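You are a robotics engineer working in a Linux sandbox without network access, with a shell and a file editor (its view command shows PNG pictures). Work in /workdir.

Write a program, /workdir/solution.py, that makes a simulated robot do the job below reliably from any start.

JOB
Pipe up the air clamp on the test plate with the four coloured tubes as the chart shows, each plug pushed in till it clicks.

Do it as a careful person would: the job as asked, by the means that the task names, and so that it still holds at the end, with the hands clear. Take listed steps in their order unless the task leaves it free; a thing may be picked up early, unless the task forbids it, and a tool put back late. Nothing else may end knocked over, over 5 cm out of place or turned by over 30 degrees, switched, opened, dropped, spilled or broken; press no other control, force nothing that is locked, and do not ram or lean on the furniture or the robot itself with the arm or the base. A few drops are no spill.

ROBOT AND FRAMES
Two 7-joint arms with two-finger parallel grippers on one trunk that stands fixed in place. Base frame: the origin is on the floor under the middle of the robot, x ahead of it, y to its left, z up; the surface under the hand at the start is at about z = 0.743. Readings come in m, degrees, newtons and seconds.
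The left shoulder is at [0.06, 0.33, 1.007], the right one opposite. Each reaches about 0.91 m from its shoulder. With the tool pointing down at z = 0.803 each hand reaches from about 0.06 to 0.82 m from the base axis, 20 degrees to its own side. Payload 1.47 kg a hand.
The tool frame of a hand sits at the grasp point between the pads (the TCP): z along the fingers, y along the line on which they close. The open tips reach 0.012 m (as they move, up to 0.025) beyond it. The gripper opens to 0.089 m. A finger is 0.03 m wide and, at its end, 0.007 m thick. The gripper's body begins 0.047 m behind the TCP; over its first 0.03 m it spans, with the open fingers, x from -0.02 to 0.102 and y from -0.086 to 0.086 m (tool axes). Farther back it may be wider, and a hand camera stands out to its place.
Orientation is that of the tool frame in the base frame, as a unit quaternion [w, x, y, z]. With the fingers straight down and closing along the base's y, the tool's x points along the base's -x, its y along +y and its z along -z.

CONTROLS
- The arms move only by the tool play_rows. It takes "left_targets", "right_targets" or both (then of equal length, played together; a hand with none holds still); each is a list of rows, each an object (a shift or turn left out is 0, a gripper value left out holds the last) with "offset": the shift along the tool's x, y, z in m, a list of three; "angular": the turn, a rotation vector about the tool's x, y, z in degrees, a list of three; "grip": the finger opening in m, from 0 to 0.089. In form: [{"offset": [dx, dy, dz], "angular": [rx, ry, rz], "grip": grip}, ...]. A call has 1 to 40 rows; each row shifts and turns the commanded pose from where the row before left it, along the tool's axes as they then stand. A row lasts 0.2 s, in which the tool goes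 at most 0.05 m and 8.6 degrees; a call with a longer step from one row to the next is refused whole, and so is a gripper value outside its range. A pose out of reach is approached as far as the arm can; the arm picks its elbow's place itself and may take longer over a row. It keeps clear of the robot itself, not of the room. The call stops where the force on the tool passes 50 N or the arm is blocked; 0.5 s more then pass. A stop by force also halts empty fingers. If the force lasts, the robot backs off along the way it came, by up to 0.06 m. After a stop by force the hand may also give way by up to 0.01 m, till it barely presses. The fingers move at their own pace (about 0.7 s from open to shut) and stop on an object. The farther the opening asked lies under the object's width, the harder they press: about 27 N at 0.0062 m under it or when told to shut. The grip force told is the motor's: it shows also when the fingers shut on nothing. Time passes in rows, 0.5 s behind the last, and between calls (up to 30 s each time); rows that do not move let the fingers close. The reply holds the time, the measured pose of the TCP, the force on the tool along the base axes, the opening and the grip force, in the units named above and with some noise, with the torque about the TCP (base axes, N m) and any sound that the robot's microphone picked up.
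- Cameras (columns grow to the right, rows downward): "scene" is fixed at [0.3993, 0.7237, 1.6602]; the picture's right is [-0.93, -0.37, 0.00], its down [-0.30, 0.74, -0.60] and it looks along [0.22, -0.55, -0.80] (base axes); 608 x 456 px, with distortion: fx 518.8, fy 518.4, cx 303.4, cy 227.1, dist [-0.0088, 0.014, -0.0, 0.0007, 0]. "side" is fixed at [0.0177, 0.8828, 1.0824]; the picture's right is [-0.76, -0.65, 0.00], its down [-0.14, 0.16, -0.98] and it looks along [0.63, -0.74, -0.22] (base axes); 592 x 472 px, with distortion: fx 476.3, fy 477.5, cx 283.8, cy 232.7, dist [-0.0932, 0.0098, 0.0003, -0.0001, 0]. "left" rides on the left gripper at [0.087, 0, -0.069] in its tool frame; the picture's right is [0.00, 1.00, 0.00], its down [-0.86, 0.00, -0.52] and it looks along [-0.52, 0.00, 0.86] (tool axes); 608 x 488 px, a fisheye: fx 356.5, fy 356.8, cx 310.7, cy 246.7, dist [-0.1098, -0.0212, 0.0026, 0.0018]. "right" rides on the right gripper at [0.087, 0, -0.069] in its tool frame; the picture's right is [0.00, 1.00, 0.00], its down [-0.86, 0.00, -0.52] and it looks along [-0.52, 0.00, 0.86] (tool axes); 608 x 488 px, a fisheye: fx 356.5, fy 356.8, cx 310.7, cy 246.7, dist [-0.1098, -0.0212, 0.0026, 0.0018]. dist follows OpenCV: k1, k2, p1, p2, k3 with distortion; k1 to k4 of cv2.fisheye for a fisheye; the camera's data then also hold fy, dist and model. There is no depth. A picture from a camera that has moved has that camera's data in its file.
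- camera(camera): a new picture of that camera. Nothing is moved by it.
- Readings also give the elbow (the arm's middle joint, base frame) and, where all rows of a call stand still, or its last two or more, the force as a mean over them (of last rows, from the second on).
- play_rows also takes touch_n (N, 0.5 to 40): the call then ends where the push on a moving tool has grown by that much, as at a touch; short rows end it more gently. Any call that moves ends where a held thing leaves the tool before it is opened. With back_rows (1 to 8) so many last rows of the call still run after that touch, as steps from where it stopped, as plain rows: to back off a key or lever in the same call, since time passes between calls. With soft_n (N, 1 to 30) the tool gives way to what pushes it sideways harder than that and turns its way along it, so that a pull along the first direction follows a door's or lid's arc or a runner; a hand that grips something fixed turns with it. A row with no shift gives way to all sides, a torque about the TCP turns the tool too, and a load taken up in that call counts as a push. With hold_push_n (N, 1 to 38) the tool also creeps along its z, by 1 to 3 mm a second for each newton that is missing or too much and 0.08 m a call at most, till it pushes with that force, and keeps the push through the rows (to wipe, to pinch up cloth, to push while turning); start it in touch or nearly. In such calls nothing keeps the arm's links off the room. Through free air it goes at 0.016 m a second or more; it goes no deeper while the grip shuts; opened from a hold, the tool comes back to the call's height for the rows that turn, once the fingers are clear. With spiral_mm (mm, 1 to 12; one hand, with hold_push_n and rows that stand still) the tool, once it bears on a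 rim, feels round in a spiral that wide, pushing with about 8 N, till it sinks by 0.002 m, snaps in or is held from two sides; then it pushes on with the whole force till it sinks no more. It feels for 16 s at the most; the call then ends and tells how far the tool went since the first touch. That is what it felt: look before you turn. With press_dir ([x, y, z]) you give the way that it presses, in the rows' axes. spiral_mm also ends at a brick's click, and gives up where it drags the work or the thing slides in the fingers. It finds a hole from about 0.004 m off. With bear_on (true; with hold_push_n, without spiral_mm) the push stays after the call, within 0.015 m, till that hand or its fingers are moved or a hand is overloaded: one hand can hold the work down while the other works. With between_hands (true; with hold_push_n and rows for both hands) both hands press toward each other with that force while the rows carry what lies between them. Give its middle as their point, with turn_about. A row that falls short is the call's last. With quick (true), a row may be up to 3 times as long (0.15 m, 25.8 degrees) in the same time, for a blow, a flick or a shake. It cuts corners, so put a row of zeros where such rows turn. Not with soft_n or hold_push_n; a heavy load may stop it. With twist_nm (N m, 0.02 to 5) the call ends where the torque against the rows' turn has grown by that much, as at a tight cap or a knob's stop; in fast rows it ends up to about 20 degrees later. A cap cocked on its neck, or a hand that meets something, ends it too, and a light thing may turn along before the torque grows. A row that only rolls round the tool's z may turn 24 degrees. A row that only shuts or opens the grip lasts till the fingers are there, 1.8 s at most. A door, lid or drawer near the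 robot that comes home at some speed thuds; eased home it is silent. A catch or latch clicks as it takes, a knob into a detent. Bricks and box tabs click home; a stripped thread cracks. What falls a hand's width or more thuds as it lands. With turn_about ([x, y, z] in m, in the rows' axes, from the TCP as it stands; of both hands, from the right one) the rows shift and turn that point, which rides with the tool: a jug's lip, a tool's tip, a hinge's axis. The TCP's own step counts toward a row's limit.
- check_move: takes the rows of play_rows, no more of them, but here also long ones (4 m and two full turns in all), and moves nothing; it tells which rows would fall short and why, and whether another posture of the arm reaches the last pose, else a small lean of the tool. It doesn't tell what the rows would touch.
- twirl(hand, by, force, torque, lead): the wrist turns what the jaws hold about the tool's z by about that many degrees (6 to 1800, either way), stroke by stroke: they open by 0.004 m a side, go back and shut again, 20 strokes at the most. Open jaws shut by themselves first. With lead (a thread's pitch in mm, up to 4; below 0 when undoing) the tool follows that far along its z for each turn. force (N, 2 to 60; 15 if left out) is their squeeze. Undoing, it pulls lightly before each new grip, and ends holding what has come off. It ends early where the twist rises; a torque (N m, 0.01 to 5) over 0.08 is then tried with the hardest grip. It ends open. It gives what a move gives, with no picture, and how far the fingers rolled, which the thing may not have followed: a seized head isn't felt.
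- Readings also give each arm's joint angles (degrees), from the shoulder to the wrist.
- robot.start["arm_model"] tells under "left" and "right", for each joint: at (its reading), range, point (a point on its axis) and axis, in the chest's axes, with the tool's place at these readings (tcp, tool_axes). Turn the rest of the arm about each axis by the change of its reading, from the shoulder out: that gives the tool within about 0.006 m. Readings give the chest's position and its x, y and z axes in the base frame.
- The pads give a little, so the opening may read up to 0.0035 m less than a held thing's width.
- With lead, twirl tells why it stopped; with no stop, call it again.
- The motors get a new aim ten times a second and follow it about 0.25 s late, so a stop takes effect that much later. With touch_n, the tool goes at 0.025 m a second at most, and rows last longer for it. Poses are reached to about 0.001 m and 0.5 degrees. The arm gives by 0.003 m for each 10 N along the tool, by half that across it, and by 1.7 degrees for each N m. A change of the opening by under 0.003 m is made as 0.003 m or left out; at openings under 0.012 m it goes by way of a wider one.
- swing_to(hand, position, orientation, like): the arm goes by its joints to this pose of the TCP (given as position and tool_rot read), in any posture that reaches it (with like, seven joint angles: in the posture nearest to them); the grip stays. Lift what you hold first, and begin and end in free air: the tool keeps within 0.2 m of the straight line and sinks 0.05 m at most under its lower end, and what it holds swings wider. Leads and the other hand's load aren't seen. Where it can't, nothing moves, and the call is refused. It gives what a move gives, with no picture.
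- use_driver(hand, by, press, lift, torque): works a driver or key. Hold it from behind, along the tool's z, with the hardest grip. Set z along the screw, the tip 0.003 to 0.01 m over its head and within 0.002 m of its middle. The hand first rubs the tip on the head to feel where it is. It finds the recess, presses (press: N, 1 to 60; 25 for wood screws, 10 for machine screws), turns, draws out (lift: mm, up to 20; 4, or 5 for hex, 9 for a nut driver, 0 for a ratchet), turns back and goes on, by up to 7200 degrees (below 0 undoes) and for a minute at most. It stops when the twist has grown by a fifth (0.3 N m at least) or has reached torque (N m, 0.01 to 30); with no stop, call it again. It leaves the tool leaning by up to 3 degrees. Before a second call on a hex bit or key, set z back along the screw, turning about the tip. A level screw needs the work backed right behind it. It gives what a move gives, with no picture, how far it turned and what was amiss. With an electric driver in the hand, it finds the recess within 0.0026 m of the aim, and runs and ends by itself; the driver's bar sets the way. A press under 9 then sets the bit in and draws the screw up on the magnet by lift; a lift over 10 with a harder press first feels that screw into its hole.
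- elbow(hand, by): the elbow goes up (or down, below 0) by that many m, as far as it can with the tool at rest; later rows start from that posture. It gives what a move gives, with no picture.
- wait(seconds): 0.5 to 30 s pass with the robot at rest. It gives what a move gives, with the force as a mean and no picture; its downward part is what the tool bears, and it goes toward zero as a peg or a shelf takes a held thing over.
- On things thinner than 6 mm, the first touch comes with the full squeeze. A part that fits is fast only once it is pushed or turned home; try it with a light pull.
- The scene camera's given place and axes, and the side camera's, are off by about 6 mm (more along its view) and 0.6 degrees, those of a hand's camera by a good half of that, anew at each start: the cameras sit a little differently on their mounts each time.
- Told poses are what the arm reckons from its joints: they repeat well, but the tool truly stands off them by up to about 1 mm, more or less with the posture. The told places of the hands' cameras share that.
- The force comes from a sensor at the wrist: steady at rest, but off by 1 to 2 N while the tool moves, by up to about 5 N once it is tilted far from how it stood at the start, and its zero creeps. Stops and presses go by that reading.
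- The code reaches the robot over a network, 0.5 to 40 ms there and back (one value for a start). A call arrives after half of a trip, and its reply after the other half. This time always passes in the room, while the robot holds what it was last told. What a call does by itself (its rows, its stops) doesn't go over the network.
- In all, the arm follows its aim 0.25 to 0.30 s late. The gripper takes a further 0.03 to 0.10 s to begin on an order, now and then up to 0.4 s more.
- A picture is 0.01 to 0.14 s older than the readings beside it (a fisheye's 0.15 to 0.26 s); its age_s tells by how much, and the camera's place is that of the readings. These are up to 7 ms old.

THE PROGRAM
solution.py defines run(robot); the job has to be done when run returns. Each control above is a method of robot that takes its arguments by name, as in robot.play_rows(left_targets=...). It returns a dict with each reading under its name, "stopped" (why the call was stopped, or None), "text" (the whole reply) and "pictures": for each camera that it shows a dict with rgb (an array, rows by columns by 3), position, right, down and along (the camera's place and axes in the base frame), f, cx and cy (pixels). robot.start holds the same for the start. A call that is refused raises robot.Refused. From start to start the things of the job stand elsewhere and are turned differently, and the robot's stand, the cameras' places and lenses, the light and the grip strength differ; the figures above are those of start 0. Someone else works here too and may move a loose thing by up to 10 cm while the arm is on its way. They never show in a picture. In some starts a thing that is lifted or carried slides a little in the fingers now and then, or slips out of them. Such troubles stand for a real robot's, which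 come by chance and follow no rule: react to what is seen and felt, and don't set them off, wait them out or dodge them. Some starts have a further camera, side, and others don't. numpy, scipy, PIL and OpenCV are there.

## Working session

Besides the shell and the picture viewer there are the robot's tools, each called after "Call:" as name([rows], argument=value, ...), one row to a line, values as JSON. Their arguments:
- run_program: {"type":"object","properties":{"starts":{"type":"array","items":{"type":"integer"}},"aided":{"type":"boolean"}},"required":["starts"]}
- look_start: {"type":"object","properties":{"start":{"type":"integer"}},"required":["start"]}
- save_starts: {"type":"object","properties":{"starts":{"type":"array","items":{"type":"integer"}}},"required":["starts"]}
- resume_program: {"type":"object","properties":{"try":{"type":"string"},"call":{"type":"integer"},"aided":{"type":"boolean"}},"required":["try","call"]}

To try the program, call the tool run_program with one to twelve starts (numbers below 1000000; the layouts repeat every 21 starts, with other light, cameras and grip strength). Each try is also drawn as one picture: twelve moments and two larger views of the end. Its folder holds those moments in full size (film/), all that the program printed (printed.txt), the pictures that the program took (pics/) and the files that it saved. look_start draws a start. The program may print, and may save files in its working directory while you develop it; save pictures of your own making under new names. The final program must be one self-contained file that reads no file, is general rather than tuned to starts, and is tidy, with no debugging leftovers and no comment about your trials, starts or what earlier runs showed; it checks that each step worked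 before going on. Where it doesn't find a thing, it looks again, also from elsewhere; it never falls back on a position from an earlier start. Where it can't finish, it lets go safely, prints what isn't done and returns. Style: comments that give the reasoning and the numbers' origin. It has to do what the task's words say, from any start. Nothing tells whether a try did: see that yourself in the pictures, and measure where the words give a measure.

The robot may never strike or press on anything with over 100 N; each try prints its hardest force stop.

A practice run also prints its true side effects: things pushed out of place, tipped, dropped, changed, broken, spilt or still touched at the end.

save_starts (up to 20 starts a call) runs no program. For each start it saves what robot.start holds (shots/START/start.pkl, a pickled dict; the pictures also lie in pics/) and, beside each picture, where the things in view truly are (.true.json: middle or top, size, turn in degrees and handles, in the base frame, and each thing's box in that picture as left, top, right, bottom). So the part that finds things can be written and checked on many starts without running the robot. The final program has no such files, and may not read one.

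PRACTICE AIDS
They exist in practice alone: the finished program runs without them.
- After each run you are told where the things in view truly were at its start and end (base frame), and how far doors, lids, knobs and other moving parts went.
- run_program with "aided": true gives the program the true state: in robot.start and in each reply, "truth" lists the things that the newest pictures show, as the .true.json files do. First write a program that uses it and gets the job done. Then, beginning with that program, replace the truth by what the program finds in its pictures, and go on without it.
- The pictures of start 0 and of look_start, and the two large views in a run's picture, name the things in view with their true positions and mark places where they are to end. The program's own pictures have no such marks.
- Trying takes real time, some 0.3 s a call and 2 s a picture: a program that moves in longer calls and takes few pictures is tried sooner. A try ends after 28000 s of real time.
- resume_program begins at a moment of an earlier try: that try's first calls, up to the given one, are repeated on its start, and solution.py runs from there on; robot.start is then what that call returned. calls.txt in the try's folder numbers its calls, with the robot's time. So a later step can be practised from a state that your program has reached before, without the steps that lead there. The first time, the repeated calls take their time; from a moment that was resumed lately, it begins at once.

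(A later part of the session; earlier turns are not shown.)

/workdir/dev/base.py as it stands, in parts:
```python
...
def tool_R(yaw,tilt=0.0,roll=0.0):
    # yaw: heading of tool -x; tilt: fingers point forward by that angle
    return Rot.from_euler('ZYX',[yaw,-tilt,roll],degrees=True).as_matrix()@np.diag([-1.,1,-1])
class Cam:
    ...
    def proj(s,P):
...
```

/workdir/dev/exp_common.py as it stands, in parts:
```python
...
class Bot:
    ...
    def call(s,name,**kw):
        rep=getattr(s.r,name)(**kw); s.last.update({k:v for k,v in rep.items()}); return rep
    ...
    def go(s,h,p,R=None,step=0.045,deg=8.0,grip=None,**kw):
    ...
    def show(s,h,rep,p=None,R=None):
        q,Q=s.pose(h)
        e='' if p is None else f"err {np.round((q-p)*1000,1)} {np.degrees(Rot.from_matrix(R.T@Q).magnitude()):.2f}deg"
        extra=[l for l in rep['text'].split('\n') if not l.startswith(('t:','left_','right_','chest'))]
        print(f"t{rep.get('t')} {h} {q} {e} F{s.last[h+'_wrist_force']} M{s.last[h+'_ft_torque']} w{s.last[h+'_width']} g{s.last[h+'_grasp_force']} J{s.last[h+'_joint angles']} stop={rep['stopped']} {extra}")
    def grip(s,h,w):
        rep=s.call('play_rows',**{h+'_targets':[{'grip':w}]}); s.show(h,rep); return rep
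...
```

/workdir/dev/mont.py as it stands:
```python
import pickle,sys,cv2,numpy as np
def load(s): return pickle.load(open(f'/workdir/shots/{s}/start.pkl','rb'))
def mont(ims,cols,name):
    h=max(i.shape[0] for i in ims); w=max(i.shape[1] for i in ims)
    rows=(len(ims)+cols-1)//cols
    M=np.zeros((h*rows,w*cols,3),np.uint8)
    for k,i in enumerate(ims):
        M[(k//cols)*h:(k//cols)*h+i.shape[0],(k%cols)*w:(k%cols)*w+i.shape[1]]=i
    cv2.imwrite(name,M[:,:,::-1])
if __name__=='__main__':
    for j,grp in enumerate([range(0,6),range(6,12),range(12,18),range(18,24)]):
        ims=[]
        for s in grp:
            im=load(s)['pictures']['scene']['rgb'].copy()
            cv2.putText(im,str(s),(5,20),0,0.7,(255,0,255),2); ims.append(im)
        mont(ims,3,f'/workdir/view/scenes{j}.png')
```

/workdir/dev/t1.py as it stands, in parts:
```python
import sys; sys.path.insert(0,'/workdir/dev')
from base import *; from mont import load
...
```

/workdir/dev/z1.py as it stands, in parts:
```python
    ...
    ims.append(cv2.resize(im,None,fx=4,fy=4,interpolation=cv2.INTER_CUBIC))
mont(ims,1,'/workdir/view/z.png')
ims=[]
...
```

Call:
run_program(starts=[0], aided=true)

```text
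start 0: the program ran to its end; ended at 23 s after 30 calls; force stops 0; side effects: none; picture: runs/003_start0/film.png
truly, at the start (base frame, m): yellow air tube middle [0.646, -0.219, 0.753]; yellow plug middle [0.553, -0.091, 0.752], turned 27.0 degrees; blue air tube middle [0.692, 0.156, 0.75]; blue plug middle [0.685, 0.318, 0.752], turned -1.0 degrees; blue plug middle [0.677, -0.005, 0.752], turned 178.0 degrees; red air tube middle [0.621, -0.145, 0.75]; red plug middle [0.62, 0.087, 0.752], turned 0.0 degrees; red plug middle [0.597, -0.376, 0.752], turned 5.0 degrees; green air tube middle [0.654, 0.336, 0.75]; green plug middle [0.639, 0.493, 0.752], turned 2.0 degrees; green plug middle [0.645, 0.179, 0.752], turned -180.0 degrees
truly, at the end (base frame, m): yellow air tube middle [0.646, -0.219, 0.753]; yellow plug middle [0.553, -0.091, 0.752], turned 27.0 degrees; yellow plug middle [0.736, -0.349, 0.752], turned -138.0 degrees; blue air tube middle [0.692, 0.156, 0.75]; blue plug middle [0.685, 0.318, 0.752], turned -1.0 degrees; blue plug middle [0.677, -0.005, 0.752], turned 178.0 degrees; red air tube middle [0.621, -0.145, 0.75]; red plug middle [0.62, 0.087, 0.752], turned 0.0 degrees; red plug middle [0.597, -0.376, 0.752], turned 5.0 degrees; green air tube middle [0.654, 0.336, 0.75]; green plug middle [0.639, 0.493, 0.752], turned 2.0 degrees; green plug middle [0.645, 0.179, 0.752], turned -180.0 degrees; piping chart middle [0.949, -0.025, 0.873], turned -92.0 degrees
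 joints allow a turn about the tool's z of: [30.0, -360.0]"]
t6.8 left [0.6603 0.2528 0.8204] err [ 0.3 -0.2  0.4] 0.12deg F[0.0, 1.4, -0.3] M[-0.2, -0.01, -0.08] w0.0888 g0.0 J[132.8, -48.8, -116.9, 109.4, -71.9, 43.5, -127.0] stop=None ["left joints allow a turn about the tool's z of: [50.0, -330.0]"]
t8.7 left [0.6397 0.1604 0.859 ] err [-0.3  0.4 -1. ] 0.12deg F[0.5, 1.3, -0.4] M[-0.18, 0.06, -0.06] w0.0888 g0.1 J[141.0, -44.8, -113.1, 108.7, -68.0, 48.9, -119.9] stop=None ["left joints allow a turn about the tool's z of: [60.0, -310.0]"]
t10.0 left [0.6599 0.0499 0.8198] err [-0.1 -0.1 -0.2] 0.26deg F[0.4, 1.4, -0.2] M[-0.22, 0.06, -0.08] w0.0888 g0.0 J[163.5, -54.6, -121.5, 92.8, -72.0, 53.5, -112.7] stop=None ["left joints allow a turn about the tool's z of: [60.0, -290.0]"]
t12.1 left [0.5503 0.1597 0.9002] err [ 0.3 -0.3  0.2] 0.51deg F[0.8, 2.4, -0.8] M[-0.3, 0.03, -0.22] w0.0888 g0.1 J[116.4, -16.9, -96.1, 135.3, -76.6, 25.8, -97.7] stop=None ["left joints allow a turn about the tool's z of: [80.0, -280.0]"]
t14.1 left [0.4491 0.3985 1.0014] err [-0.9 -1.5  1.4] 0.37deg F[-0.4, 0.2, -0.2] M[-0.03, -0.04, 0.01] w0.0888 g0.1 J[70.9, -45.2, -61.8, 124.7, -39.3, 82.6, -135.9] stop=None ["left joints allow a turn about the tool's z of: [60.0, -340.0]"]
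t15.8 right [ 0.6001 -0.1898  0.8599] err [ 0.1  0.2 -0.1] 0.14deg F[0.3, 0.2, 0.2] M[-0.02, 0.08, -0.05] w0.0888 g0.0 J[37.2, 15.5, -21.9, 125.1, -0.4, 21.5, -162.5] stop=None ["right joints allow a turn about the tool's z of: [360.0, -20.0]"]
t17.7 right [ 0.6605 -0.2688  0.8203] err [0.5 1.2 0.3] 0.12deg F[-0.2, -0.1, 0.2] M[0.02, 0.02, -0.03] w0.0888 g0.0 J[12.3, 26.1, -6.3, 115.8, 0.5, 18.4, -173.3] stop=None ["right joints allow a turn about the tool's z of: [360.0, -40.0]"]
t19.1 right [ 0.6599 -0.1112  0.8205] err [-0.1 -1.2  0.5] 0.33deg F[-0.1, -0.7, 0.0] M[0.08, 0.01, -0.01] w0.0888 g0.0 J[24.9, 31.8, -4.1, 105.3, -12.7, 24.9, -147.4] stop=None ["right joints allow a turn about the tool's z of: [360.0, -50.0]"]
t21.2 right [0.6587 0.0493 0.8216] err [-1.3 -0.7  1.6] 0.61deg F[-0.2, 0.0, 0.3] M[-0.01, 0.02, -0.04] w0.0888 g0.0 J[37.9, 45.2, -4.4, 81.4, -12.8, 37.5, -135.8] stop=None ["right joints allow a turn about the tool's z of: [350.0, -50.0]"]
t23.4 right [ 0.5502 -0.0496  0.8994] err [ 0.2  0.4 -0.6] 0.16deg F[-0.4, -0.1, 0.3] M[0.01, 0.02, -0.07] w0.0888 g0.0 J[55.9, 10.6, -25.1, 127.3, -47.1, 18.5, -105.8] stop=None ["right joints allow a turn about the tool's z of: [360.0, -70.0]"]
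```

```bash
cd /workdir; ls -R runs/003_start0 | head -70; head -c 3500 runs/003_start0/printed.txt; head -20 runs/003_start0/calls.txt | cut -c1-200
cat > dev/vlog.py <<'EOF'
import sys; sys.path.insert(0,'/workdir/dev')
from mont import *
import glob
def vlog(run,idx=None,cols=3,name='/workdir/view/z.png',scale=1):
    L=pickle.load(open(glob.glob(f'/workdir/runs/{run}*/**/log.pkl',recursive=True)[0],'rb'))
    ims=[]
    for i,e in enumerate(L):
        if idx is None or i in idx:
            im=e['pic']['rgb'].copy(); im=cv2.resize(im,None,fx=scale,fy=scale,interpolation=cv2.INTER_CUBIC)
            cv2.putText(im,f"{i} {e['tag']}",(5,20),0,0.7,(255,0,255),2); ims.append(im)
    mont(ims,cols,name)
if __name__=='__main__':
    vlog(sys.argv[1],eval(sys.argv[2]) if len(sys.argv)>2 else None,int(sys.argv[3]) if len(sys.argv)>3 else 3,sys.argv[4] if len(sys.argv)>4 else '/workdir/view/z.png',float(sys.argv[5]) if len(sys.argv)>5 else 1)
EOF
python3 dev/vlog.py 003 "range(9)" 3; python3 dev/vlog.py 003 "range(9,16)" 3 view/z2.png
```

```text
runs/003_start0:
calls.txt
film
film.png
log.pkl
pics
printed.txt
solution.py

runs/003_start0/film:
00_0s.png
01_5s.png
02_5s.png
03_12s.png
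04_12s.png
05_12s.png
06_12s.png
07_18s.png
08_18s.png
09_23s.png
10_23s.png
11_23s.png

runs/003_start0/pics:
000_left.json
000_left.png
000_right.json
000_right.png
000_scene.json
000_scene.png
000_side.json
000_side.png
002_left.json
002_left.png
003_left.json
003_left.png
005_left.json
005_left.png
008_left.json
008_left.png
010_left.json
010_left.png
012_left.json
012_left.png
014_left.json
014_left.png
017_left.json
017_left.png
018_scene.json
018_scene.png
019_side.json
019_side.png
022_right.json
022_right.png
025_right.json
025_right.png
026_side.json
026_side.png
028_right.json
028_right.png
030_right.json
030_right.png
031_side.json
031_side.png
034_right.json
034_right.png
t1.6 left [0.5502 0.3008 0.9504] err [0.2 0.8 0.4] 0.23deg F[0.5, 0.4, 0.4] M[-0.08, 0.06, 0.0] w0.0888 g0.0 J[32.9, -2.0, -29.0, 124.6, -2.3, 47.1, -174.6] stop=None ["left joints allow a turn about the tool's z of: [0.0, -350.0]"]
t: 1.6
left_position: [0.5502, 0.3008, 0.9504]
left_tool_rot: [0.087, -0.002, 0.996, 0.0]
left_wrist_force: [0.5, 0.4, 0.4]
left_ft_torque: [-0.08, 0.06, 0.0]
left_width: 0.0888
left_grasp_force: 0.0
left_joint angles: [32.9, -2.0, -29.0, 124.6, -2.3, 47.1, -174.6]
left_elbow: [0.1042, 0.3321, 1.301]
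right_position: [0.4436, -0.1308, 0.9916]
right_tool_rot: [0.0, -0.001, 1.0, 0.0]
right_wrist_force: [0.5, -0.4, -0.1]
right_ft_torque: [0.05, 0.08, 0.0]
right_width: 0.0888
right_grasp_force: 0.1
right_joint angles: [47.0, -8.4, -18.6, 121.5, -2.9, 66.5, -150.2]
right_elbow: [0.077, -0.3371, 1.304]
left joints allow a turn about the tool's z of: [0.0, -350.0]
chest position: [-0.0002, -0.0001, 1.0071]
chest axes: [[1.0, 0.0, 0.0], [0.0, 1.0, 0.0], [0.0, 0.0, 1.0]]
dict_keys(['stopped', 'text', 't', 'left_position', 'left_tool_rot', 'left_wrist_force', 'left_ft_torque', 'left_width', 'left_grasp_force', 'left_joint angles', 'left_elbow', 'right_position', 'right_tool_rot', 'right_wrist_force', 'right_ft_torque', 'right_width', 'right_grasp_force', 'right_joint angles', 'right_elbow', "left joints allow a turn about the tool's z of", 'chest position', 'chest axes', 'truth', 'pictures']) dict_keys([])
taken dict_keys(['stopped', 'text', 'taken', 'truth', 'pictures']) 1.7260348796844482
t4.2 left [0.6003 0.3287 0.8593] err [ 0.3 -1.3 -0.7] 0.14deg F[0.3, 1.3, -0.1] M[-0.2, 0.04, -0.07] w0.0888 g0.0 J[108.9, -39.0, -105.0, 124.3, -64.5, 39.3, -136.5] stop=None ["left joints allow a turn about the tool's z of: [40.0, -350.0]"]
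t5.3 left [0.6601 0.3963 0.8204] err [0.1 0.3 0.4] 0.12deg F[0.6, 1.2, -0.1] M[-0.17, 0.06, -0.05] w0.0888 g0.1 J[116.4, -50.3, -115.8, 110.1, -68.5, 40.5, -144.6] stop=None ["left joints allow a turn about the tool's z of: [30.0, -360.0]"]
t6.8 left [0.6603 0.2528 0.8204] err [ 0.3 -0.2  0.4] 0.12deg F[0.0, 1.4, -0.3] M[-0.2, -0.01, -0.08] w0.0888 g0.0 J[132.8, -48.8, -116.9, 109.4, -71.9, 43.5, -127.0] stop=None ["left joints allow a turn about the tool's z of: [50.0, -330.0]"]
t8.7 left [0.6397 0.1604 0.859 ] err [-0.3  0.4 -1. ] 0.12deg F[0.5, 1.3, -0.4] M[-0.18, 0.06, -0.06] w0.0888 g0.1 J[141.0, -44.8, -113.1, 108.7, -68.0, 48.9, -119.9] stop=None ["left joints allow a turn about the tool's z of: [60.0, -310.0]"]
t10.0 left [0.6599 0.0499 0.8198] err [-0.1 -0.1 -0.2] 0.26deg F[0.4, 1.4, -0.2] M[-0.22, 0.06, -0.08] w0.0888 g0.0 J[163.5, -54.6, -121.5, 92.8, -72.0, 53.5, -112.7] stop=None ["left joints allow a turn about the tool's z of: [60.0, -290.0]"]
t12.1 left [0.5503 0.1597 0.9002] err [ 0.3 -0.3  0.2] 0.51deg F[0.8, 2.4, -0.8] M[-0.3, 0.03, -0.22] w0.0888 g0.1 J[116.4, -16.9, -96.1, 135.3, -76.6, 25.8, -97.7] stop=None ["left joints allow a turn about the tool's z of: [80.0, -280.0]"]
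t14.1 left [0.4491 0.3985 1.0014] err [-0.9 -1.5  1.4] 0.37deg F[-0.4, 0.2, -0.2] M[-0.03, -0.04, 0.01] w0.0888 g0.1 J[70.9, -45.2, -61.8, 124.7, -39.3, 82.6, -135.9] stop=None ["left joints allow a turn about the tool's z of: [60.0, -340.0]"]
t15.8 right [ 0.6001 -0.1898  0.8599] err [ 0.1  0.2 -0.1] 0.14deg F[0.3, 0.2, 0.2] M[-0.02, 0.08, -0.05] w0.0888 g0.0 J[37.2, 15.5, -21.9, 125.1, -0.4, 21.5, -162.5] stop=None ["right joints allow a turn about the tool's z of: [360.0, -20.0]"]
t17.7 right [ 0.6601 1.6 s play_rows
2 1.6 s camera
3 1.6 s camera
4 4.2 s play_rows
5 4.2 s camera
6 5.3 s play_rows
7 5.3 s camera
8 6.8 s play_rows
9 6.8 s camera
10 8.7 s play_rows
11 8.7 s camera
12 10.0 s play_rows
13 10.0 s camera
14 12.1 s play_rows
15 12.1 s camera
16 12.2 s camera
17 12.2 s camera
18 14.1 s play_rows
19 15.8 s play_rows
20 15.8 s camera
```

View /workdir/view/z.png

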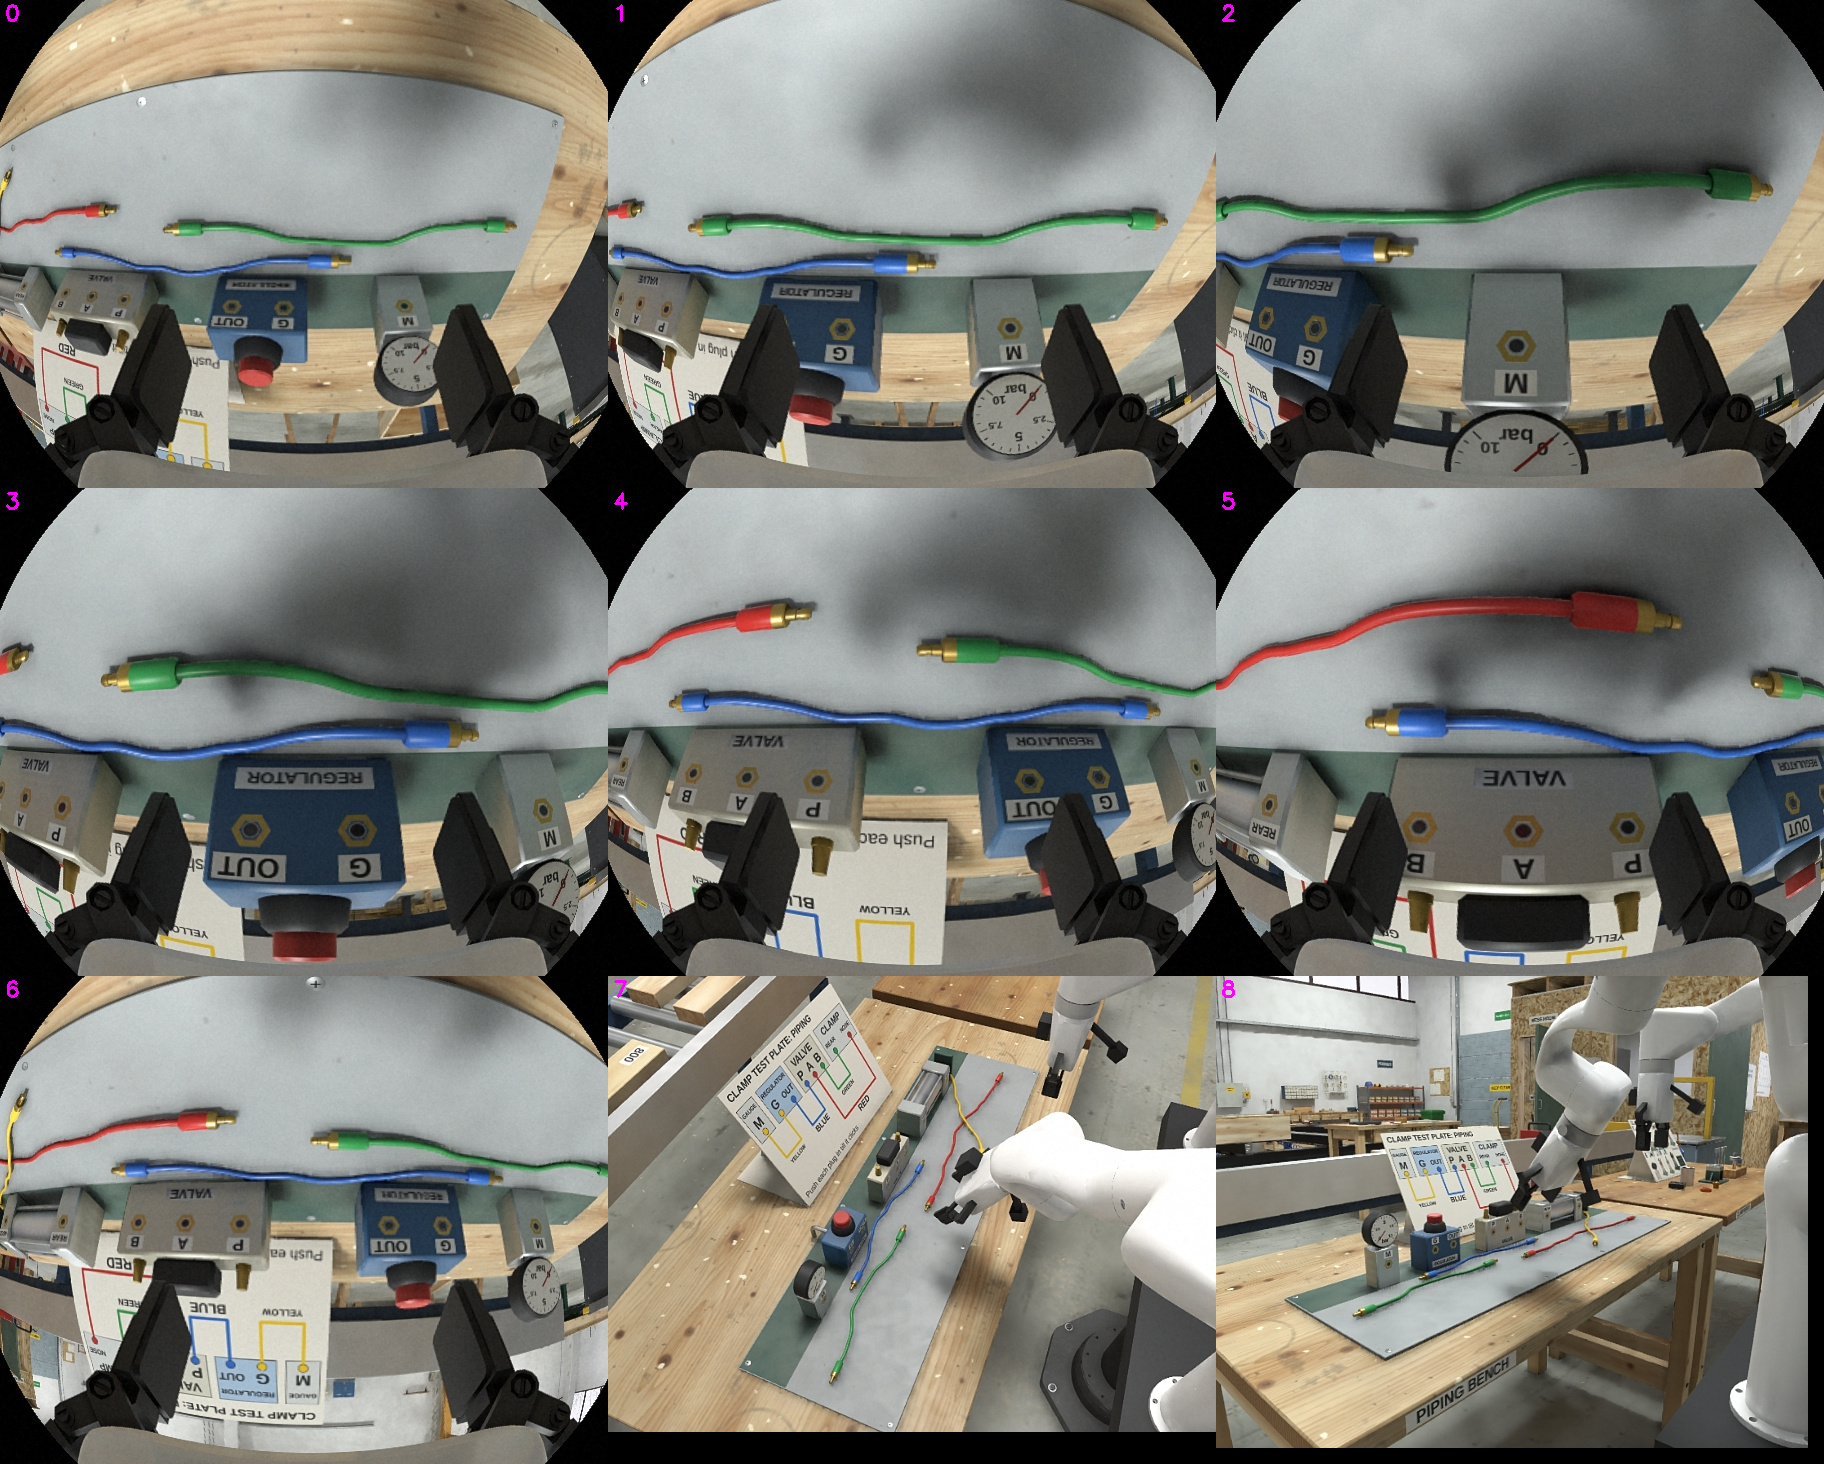

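View /workdir/view/z2.png

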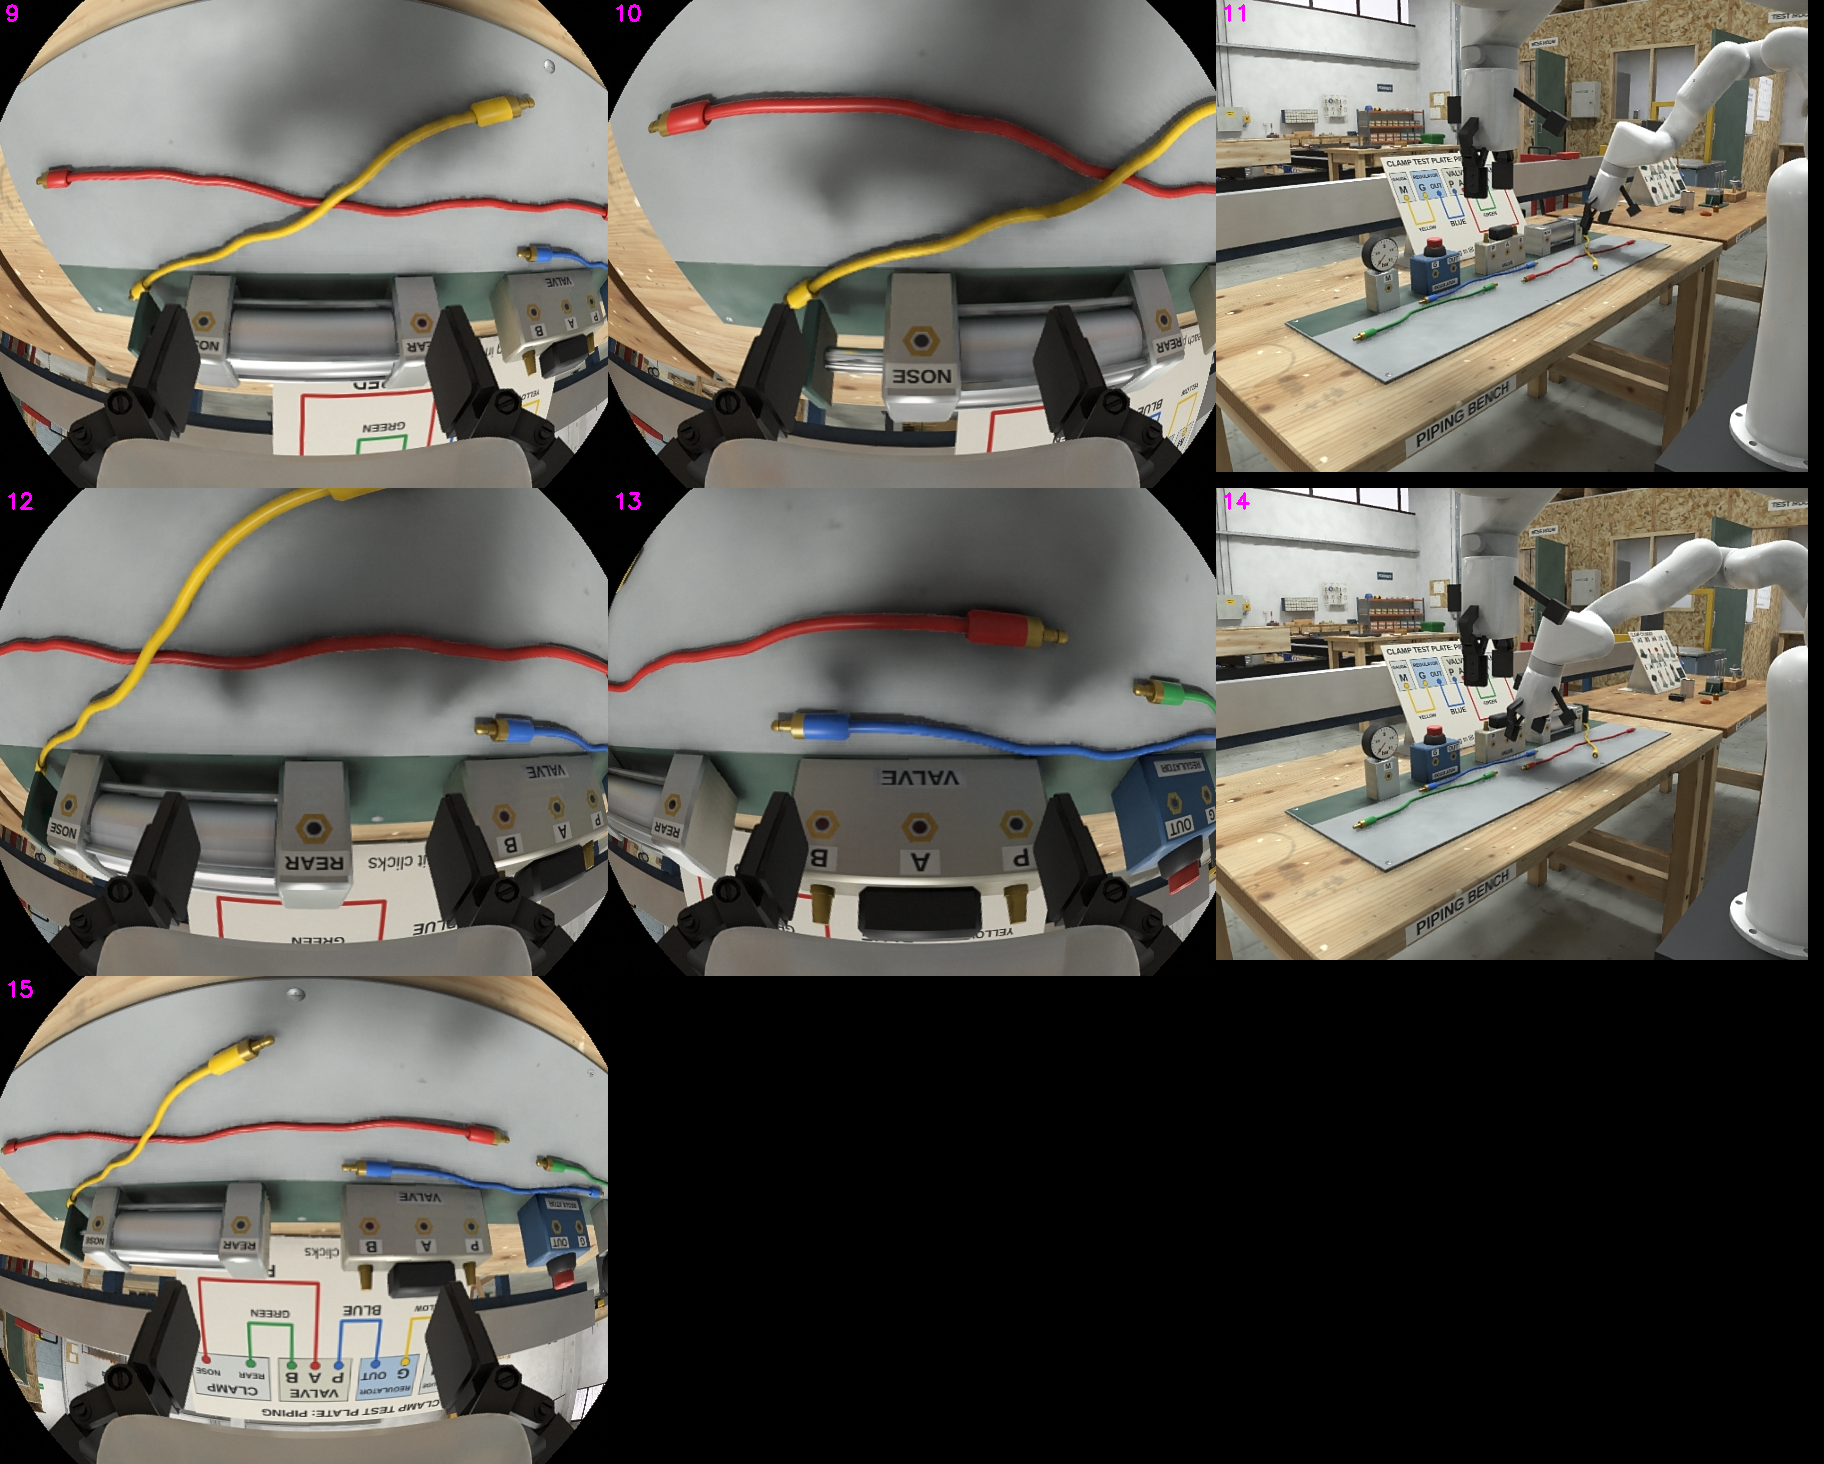

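```bash
cd /workdir && cat > dev/t2.py <<'EOF'
import sys; sys.path.insert(0,'/workdir/dev')
from base import *; from mont import *
from scipy.optimize import least_squares
L=pickle.load(open('/workdir/runs/003_start0/log.pkl','rb'))
ports=dict(M=(.715,.396,.785),G=(.716,.278,.785),OUT=(.716,.228,.785),P=(.716,.099,.785),A=(.714,.049,.785),B=(.712,-.002,.785),REAR=(.71,-.112,.785),NOSE=(.709,-.269,.785))
def rect(C,P,half=0.02,res=0.0002):
    g=np.arange(-half,half+1e-9,res)
    Y,Z=np.meshgrid(-g,-g)
    pts=np.stack([np.zeros_like(Y),Y,Z],-1)+P
    uv=C.proj(pts).astype(np.float32)
    return cv2.remap(C.rgb,uv[...,0],uv[...,1],cv2.INTER_CUBIC)
ims=[]
for i,n in [(2,'M'),(3,'G'),(3,'OUT'),(5,'P'),(5,'A'),(5,'B'),(12,'REAR'),(10,'NOSE'),(13,'A'),(13,'P')]:
    ims.append(rect(Cam(L[i]['pic']),np.array(ports[n]),0.02,0.000125))
mont(ims,5,'/workdir/view/z.png')
# plugs from above
ims=[]
def top(C,P,half=0.035,res=0.000175):
    g=np.arange(-half,half+1e-9,res)
    Y,X=np.meshgrid(-g,-g)
    pts=np.stack([X,Y,np.zeros_like(Y)],-1)+P
    uv=C.proj(pts).astype(np.float32)
    im=cv2.remap(C.rgb,uv[...,0],uv[...,1],cv2.INTER_CUBIC)
    for k in range(-3,4):
        x=int(200+k*0.01/res); cv2.line(im,(x,0),(x,20),(255,0,255),1); cv2.line(im,(0,x),(20,x),(255,0,255),1)
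    return im
for i,P in [(5,(.62,.087,.752)),(13,(.62,.087,.752)),(13,(.677,-.005,.752)),(4,(.645,.179,.752))]:
    ims.append(top(Cam(L[i]['pic']),np.array(P)))
mont(ims,4,'/workdir/view/z2.png')
EOF
python3 dev/t2.py
```

```text
(no output)
```

View /workdir/view/z.png

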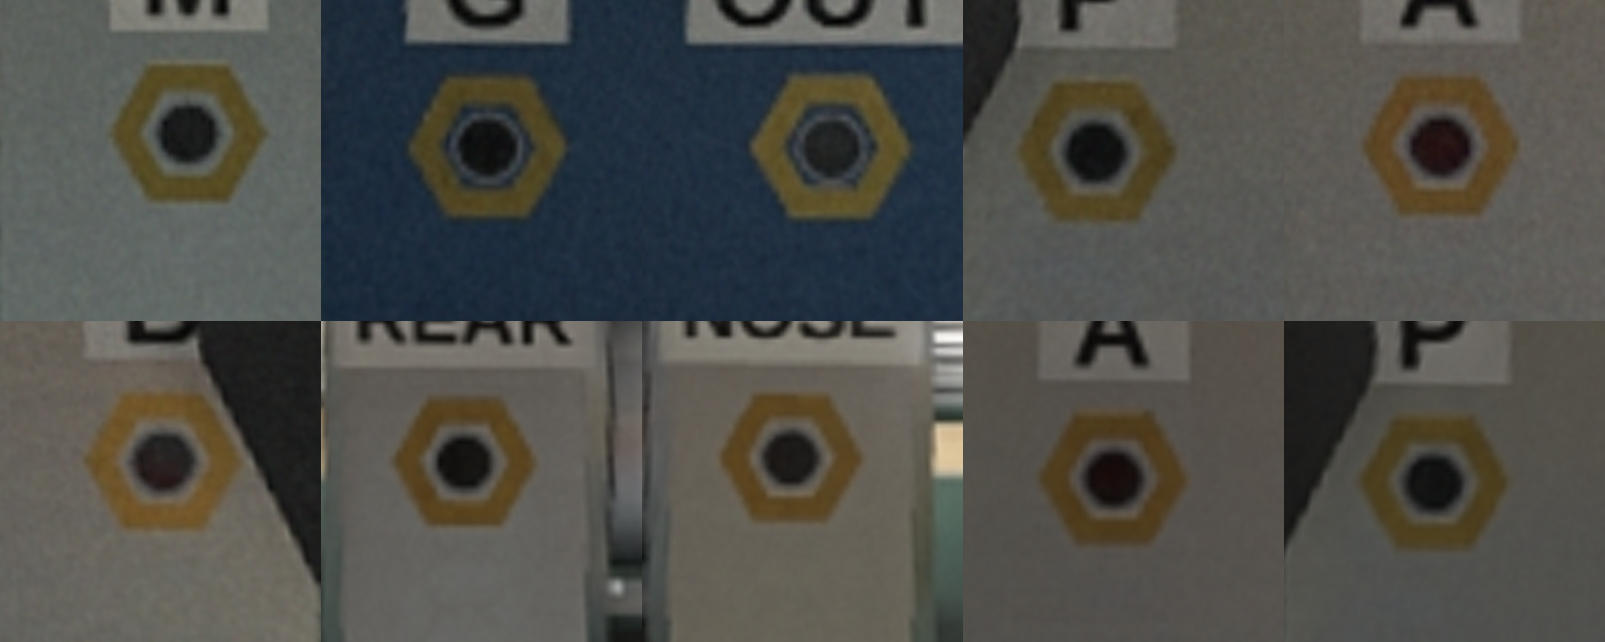

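View /workdir/view/z2.png

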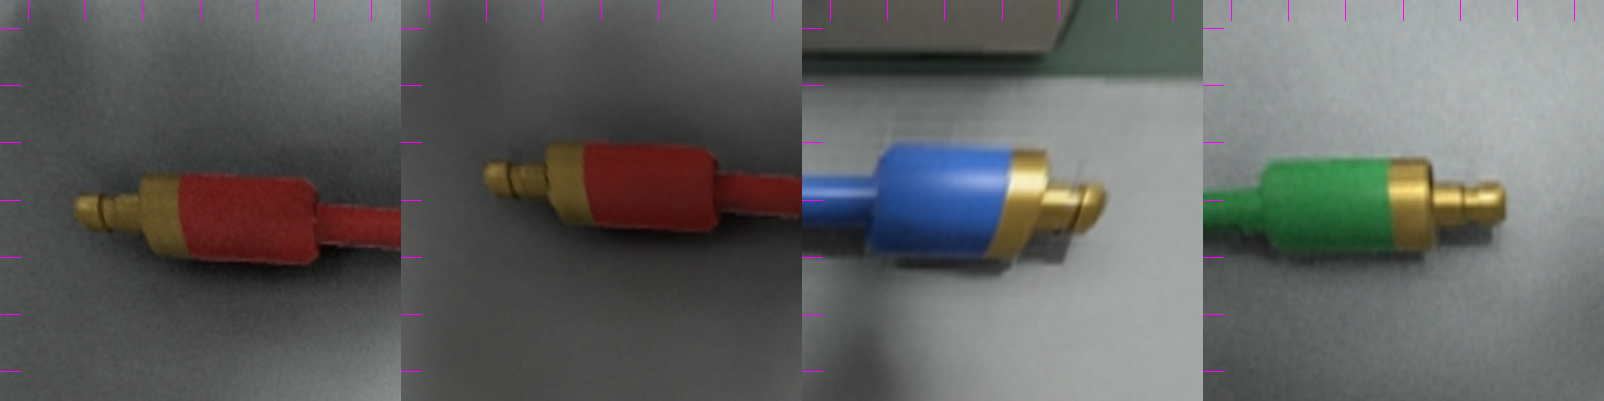

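```bash
cd /workdir && cat > dev/t3.py <<'EOF'
import sys; sys.path.insert(0,'/workdir/dev')
from base import *; from mont import *
from scipy.optimize import least_squares
np.set_printoptions(suppress=True,precision=4,linewidth=150)
L=pickle.load(open('/workdir/runs/003_start0/log.pkl','rb'))
ports=dict(M=(.715,.393,.788),G=(.716,.277,.787),OUT=(.716,.225,.787),P=(.716,.102,.787),A=(.714,.049,.787),B=(.712,-.002,.787),REAR=(.71,-.110,.787),NOSE=(.709,-.267,.788))
RES=0.00025
def patch(C,P,half):
    g=np.arange(-half,half+1e-9,RES); Y,Z=np.meshgrid(-g,-g)
    pts=np.stack([np.zeros_like(Y),Y,Z],-1)+P
    uv=C.proj(pts).astype(np.float32)
    return cv2.remap(C.rgb,uv[...,0],uv[...,1],cv2.INTER_CUBIC).astype(np.float32),g
g=np.arange(-0.011,0.011+1e-9,RES); Y,Z=np.meshgrid(g,g)
hexr=np.maximum(abs(Z),abs(Z)*0.5+abs(Y)*0.866)
ring=cv2.GaussianBlur(((hexr<0.0082)&(hexr>0.005)).astype(np.float32),(0,0),2)
def find(C,P):
    im,g2=patch(C,P,0.022)
    f=np.log((im[...,0]+im[...,1]+16)/(2*im[...,2]+16))
    s=cv2.matchTemplate(f,ring,cv2.TM_CCOEFF_NORMED)
    j,i=np.unravel_index(s.argmax(),s.shape)
    if not(0<i<s.shape[1]-1 and 0<j<s.shape[0]-1): return None,0
    di=(s[j,i-1]-s[j,i+1])/(2*(s[j,i-1]-2*s[j,i]+s[j,i+1])); dj=(s[j-1,i]-s[j+1,i])/(2*(s[j-1,i]-2*s[j,i]+s[j+1,i]))
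    c=(s.shape[0]-1)/2
    return C.proj(P+[0,-(i+di-c)*RES,-(j+dj-c)*RES]),s.max()
obs=[]
for k,e in enumerate(L):
    if e['cam'] not in('left','right'): continue
    C=Cam(e['pic'])
    for n,P in ports.items():
        P=np.array(P); uv=C.proj(P)
        if not(15<uv[0]<593 and 15<uv[1]<470): continue
        u,s=find(C,P)
        if s>0.8: obs.append((k,n,u,s))
print(len(obs),[(o[0],o[1],round(float(o[3]),2)) for o in obs])
names=list(ports)
def cam(k,x):
    C=Cam(L[k]['pic']); d=x[:6] if L[k]['cam']=='left' else x[6:12]
    C.p=C.p+C.R@d[:3]; C.R=C.R@Rot.from_rotvec(d[3:]).as_matrix(); return C
def res(x):
    cs={k:cam(k,x) for k in {o[0] for o in obs}}
    r=[(cs[k].proj(x[12+3*names.index(n):][:3])-u)/0.5 for k,n,u,s in obs]
    return np.r_[np.ravel(r),x[:12]/np.tile([.002]*3+[.004]*3,2)]
x0=np.r_[np.zeros(12),np.ravel(list(ports.values()))]
o=least_squares(res,x0,x_scale=1e-3,loss='soft_l1')
print(o.x[:12].reshape(2,6)*1000); P=o.x[12:].reshape(-1,3); print(P); print(np.std(o.fun[:-12])*0.5)
print((o.fun[:-12].reshape(-1,2)*0.5).T.round(1))
a=np.polyfit(P[:,1],P[:,0],1); print(np.degrees(np.arctan(a[0])),P[:,0]-np.polyval(a,P[:,1]),np.diff(P[:,1]))
EOF
python3 dev/t3.py
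```

```text
56 [(0, 'M', 0.94), (0, 'G', 0.84), (0, 'OUT', 0.85), (0, 'P', 0.9), (0, 'A', 0.89), (0, 'B', 0.83), (1, 'M', 0.98), (1, 'G', 0.93), (1, 'P', 0.93), (1, 'A', 0.83), (2, 'M', 0.97), (2, 'G', 0.92), (2, 'OUT', 0.89), (3, 'M', 0.95), (3, 'G', 0.91), (3, 'OUT', 0.91), (3, 'P', 0.93), (3, 'A', 0.92), (4, 'M', 0.9), (4, 'G', 0.89), (4, 'OUT', 0.91), (4, 'P', 0.95), (4, 'A', 0.96), (4, 'B', 0.96), (5, 'OUT', 0.87), (5, 'P', 0.92), (5, 'A', 0.94), (5, 'B', 0.96), (5, 'REAR', 0.95), (6, 'M', 0.92), (6, 'G', 0.88), (6, 'OUT', 0.89), (6, 'P', 0.96), (6, 'A', 0.97), (6, 'B', 0.96), (9, 'P', 0.82), (9, 'A', 0.93), (9, 'B', 0.95), (9, 'REAR', 0.92), (9, 'NOSE', 0.97), (10, 'REAR', 0.95), (10, 'NOSE', 0.96), (12, 'A', 0.96), (12, 'B', 0.96), (12, 'REAR', 0.96), (12, 'NOSE', 0.97), (13, 'OUT', 0.89), (13, 'P', 0.98), (13, 'A', 0.98), (13, 'B', 0.98), (13, 'REAR', 0.92), (15, 'P', 0.96), (15, 'A', 0.97), (15, 'B', 0.95), (15, 'REAR', 0.97), (15, 'NOSE', 0.95)]
[[ 1.1446  2.5334  8.5819 17.6659 -8.4199  4.3155]
 [-0.897  -0.3677 -1.0797  9.4962 -3.1891 -7.3038]]
[[ 0.7176  0.392   0.7839]
 [ 0.7163  0.2763  0.7838]
 [ 0.7162  0.2256  0.7834]
 [ 0.7159  0.0998  0.7829]
 [ 0.7157  0.0493  0.7828]
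 [ 0.7145 -0.001   0.7833]
 [ 0.7126 -0.1116  0.7843]
 [ 0.7128 -0.2687  0.7845]]
0.8109126415915174
[[ 0.5  0.5  0.2  0.6  0.5  0.3  0.4 -0.2 -0.1 -0.2 -0.5 -0.3 -0.2  0.4  1.1  0.8  2.   1.8 -0.6 -1.3 -2.6 -2.3 -1.6 -1.7  0.9  0.2  0.3  0.5  0.8
   0.  -0.  -0.8 -1.2 -1.4 -1.7 -0.5 -0.9 -0.7 -0.   0.2  1.1 -0.1  0.3  0.1 -1.3 -0.4  0.1  0.2  0.2  0.2 -0.1  0.1 -0.3 -0.2  0.2  0.9]
 [ 0.7  0.1 -0.1 -0.2 -0.2 -0.3 -1.7 -2.1 -2.2 -1.9 -0.4 -0.4 -0.5  0.7  0.4  0.   0.   0.2  1.   1.   1.   0.8  0.8  0.8 -0.6 -0.7 -0.4  0.   1.2
  -0.3 -0.2 -0.2  0.   0.2  0.4 -0.1 -0.3 -0.5 -0.7 -0.2 -0.1  0.1  0.1 -0.1 -0.  -0.1  1.6  0.6  0.2 -0.  -0.1  0.1 -0.  -0.2  0.1  0.3]]
0.4442887583370342 [-0.     -0.0004 -0.0001  0.0005  0.0007 -0.0001 -0.0011  0.0003] [-0.1157 -0.0507 -0.1258 -0.0505 -0.0503 -0.1105 -0.1571]
```

```bash
cd /workdir && cat > dev/e2.py <<'EOF'
def run(robot):
    b=Bot(robot); h='left'
    def snap(c,tag=''):
        b.call('wait',seconds=0.5); return b.snap(c,tag)
    def truth():
        for t in b.last['truth']['things'] if isinstance(b.last['truth'],dict) else b.last['truth']:
            if 'green' in t['name']: print('   ',{k:v for k,v in t.items() if k not in('box','size')})
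    b.go(h,[0.56,0.45,0.85],tool_R(90,0),grip=0.013)
    b.go(h,[0.56,0.45,0.785],tool_R(90,0))
    b.go(h,[0.56,0.45,0.755],tool_R(90,0),step=0.001,touch_n=3)
    b.show(h,b.call('wait',seconds=0.5))
    snap('side','touch'); snap('left','touch')
    b.go(h,[0.56,0.45,0.82],tool_R(90,0),grip=0.03)
    P=np.array([0.639,0.493,0.752]); yaw=92; d=np.array([np.cos(np.radians(yaw)),np.sin(np.radians(yaw)),0])
    G=P-0.011*d+[0,0,0.019]
    b.go(h,G+[0,0,0.04],tool_R(yaw)); snap('left','above')
    b.go(h,G,tool_R(yaw),step=0.005,touch_n=4); snap('left','down'); snap('side','down')
    b.grip(h,0.0); snap('left','shut'); truth()
    b.go(h,G+[0,0,0.034],tool_R(yaw),step=0.01); snap('left','lift'); snap('side','lift'); truth()
    port=np.array([0.7176,0.392,0.784])
    T=port+[-0.020-0.012,0,0.019]
    b.go(h,T+[-0.05,0,0],tool_R(0),step=0.02,deg=6); snap('left','front'); snap('scene','front'); truth()
    b.go(h,T+[-0.006,0,0],tool_R(0),step=0.01); snap('left','near'); snap('side','near'); truth()
    for k in range(-5,16):
        rep=b.go(h,T+[0.001*k,0,0],tool_R(0))
        if abs(b.last[h+'_wrist_force'][0])>30: break
    snap('left','in'); snap('side','in'); truth()
    b.grip(h,0.03); snap('left','open'); truth()
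    b.go(h,T+[-0.03,0,0.08],tool_R(0)); snap('left','off'); snap('scene','off'); truth()
EOF
cat dev/base.py dev/exp_common.py dev/e2.py > solution.py
```

```text
(no output)
```

Call:
run_program(starts=[0], aided=true)

```text
start 0: the program ran to its end; ended at 42 s after 49 calls; force stops 1, the hardest at 57 N; side effects: none; picture: runs/004_start0/film.png
truly, at the start (base frame, m): yellow air tube middle [0.646, -0.219, 0.753]; yellow plug middle [0.553, -0.091, 0.752], turned 27.0 degrees; blue air tube middle [0.692, 0.156, 0.75]; blue plug middle [0.685, 0.318, 0.752], turned -1.0 degrees; blue plug middle [0.677, -0.005, 0.752], turned 178.0 degrees; red air tube middle [0.621, -0.145, 0.75]; red plug middle [0.62, 0.087, 0.752], turned 0.0 degrees; red plug middle [0.597, -0.376, 0.752], turned 5.0 degrees; green air tube middle [0.654, 0.336, 0.75]; green plug middle [0.639, 0.493, 0.752], turned 2.0 degrees; green plug middle [0.645, 0.179, 0.752], turned -180.0 degrees
truly, at the end (base frame, m): yellow air tube middle [0.646, -0.219, 0.753]; yellow plug middle [0.553, -0.091, 0.752], turned 27.0 degrees; blue air tube middle [0.692, 0.156, 0.75]; blue plug middle [0.685, 0.318, 0.752], turned -1.0 degrees; blue plug middle [0.677, -0.005, 0.752], turned 178.0 degrees; red air tube middle [0.621, -0.145, 0.75]; red plug middle [0.62, 0.087, 0.752], turned 0.0 degrees; red plug middle [0.597, -0.376, 0.752], turned 5.0 degrees; green air tube middle [0.526, 0.352, 0.749]; green plug middle [0.674, 0.409, 0.753], turned 103.0 degrees; green plug middle [0.376, 0.306, 0.738], turned -145.0 degrees
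opped in row 1 (left hand): the force on the tool passed its limit at 57 N (the readings are from after the stop); the commanded pose is now the measured one ["left joints allow a turn about the tool's z of: [20.0, -360.0]", 'stops so far: 1, the hardest at 57 N', 'stopped in row 1 (left hand): the force on the tool passed its limit at 57 N (the readings are from after the stop); the commanded pose is now the measured one']
t34.5 left [0.6654 0.3935 0.7988] err [-16.2   1.5  -4.2] 2.99deg F[-39.0, -1.5, 3.3] M[-0.05, -3.5, -0.16] w0.0128 g27.5 J[-24.2, 38.3, 21.8, 95.5, -18.2, 46.6, -174.8] stop=None ["left joints allow a turn about the tool's z of: [10.0, -360.0]", 'stops so far: 1, the hardest at 57 N']
    {'name': 'green air tube', 'centre': [0.527, 0.353, 0.76], 'corners': [[0.658, 0.393, 0.78], [0.394, 0.313, 0.742], [0.394, 0.313, 0.742], [0.658, 0.393, 0.78]], 'top_z': 0.78}
    {'name': 'green plug', 'centre': [0.677, 0.393, 0.781], 'yaw': -42.0, 'tilt': 92, 'foot_top_z': [0.773, 0.788]}
    {'name': 'green plug', 'centre': [0.377, 0.305, 0.738], 'yaw': -143.0, 'tilt': 80, 'foot_top_z': [0.728, 0.749]}
t37.5 left [0.6659 0.3935 0.7985]  F[-34.7, 0.7, 6.2] M[0.03, -3.27, -0.06] w0.0296 g0.0 J[-24.3, 38.2, 21.8, 95.8, -18.2, 46.1, -174.8] stop=None ["left joints allow a turn about the tool's z of: [10.0, -360.0]", 'stops so far: 1, the hardest at 57 N']
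    {'name': 'green air tube', 'centre': [0.526, 0.352, 0.749], 'corners': [[0.656, 0.405, 0.753], [0.393, 0.314, 0.742], [0.393, 0.314, 0.742], [0.656, 0.405, 0.753]], 'top_z': 0.753}
    {'name': 'green plug', 'centre': [0.674, 0.409, 0.753], 'yaw': 103.0, 'tilt': 90, 'foot_top_z': [0.746, 0.759]}
    {'name': 'green plug', 'centre': [0.376, 0.306, 0.738], 'yaw': -145.0, 'tilt': 80, 'foot_top_z': [0.728, 0.749]}
t40.2 left [0.6764 0.391  0.8868] err [20.8 -1.   3.8] 3.44deg F[-0.2, -0.3, 0.1] M[0.05, -0.03, -0.01] w0.0296 g0.1 J[-24.5, 39.2, 27.1, 78.3, -17.9, 70.4, -175.7] stop=None ["left joints allow a turn about the tool's z of: [0.0, -360.0]", 'stops so far: 1, the hardest at 57 N']
    {'name': 'green air tube', 'centre': [0.526, 0.352, 0.749], 'corners': [[0.656, 0.405, 0.753], [0.393, 0.314, 0.742], [0.393, 0.314, 0.742], [0.656, 0.405, 0.753]], 'top_z': 0.753}
    {'name': 'green plug', 'centre': [0.674, 0.409, 0.753], 'yaw': 103.0, 'tilt': 90, 'foot_top_z': [0.746, 0.759]}
    {'name': 'green plug', 'centre': [0.376, 0.306, 0.738], 'yaw': -145.0, 'tilt': 80, 'foot_top_z': [0.728, 0.749]}
```

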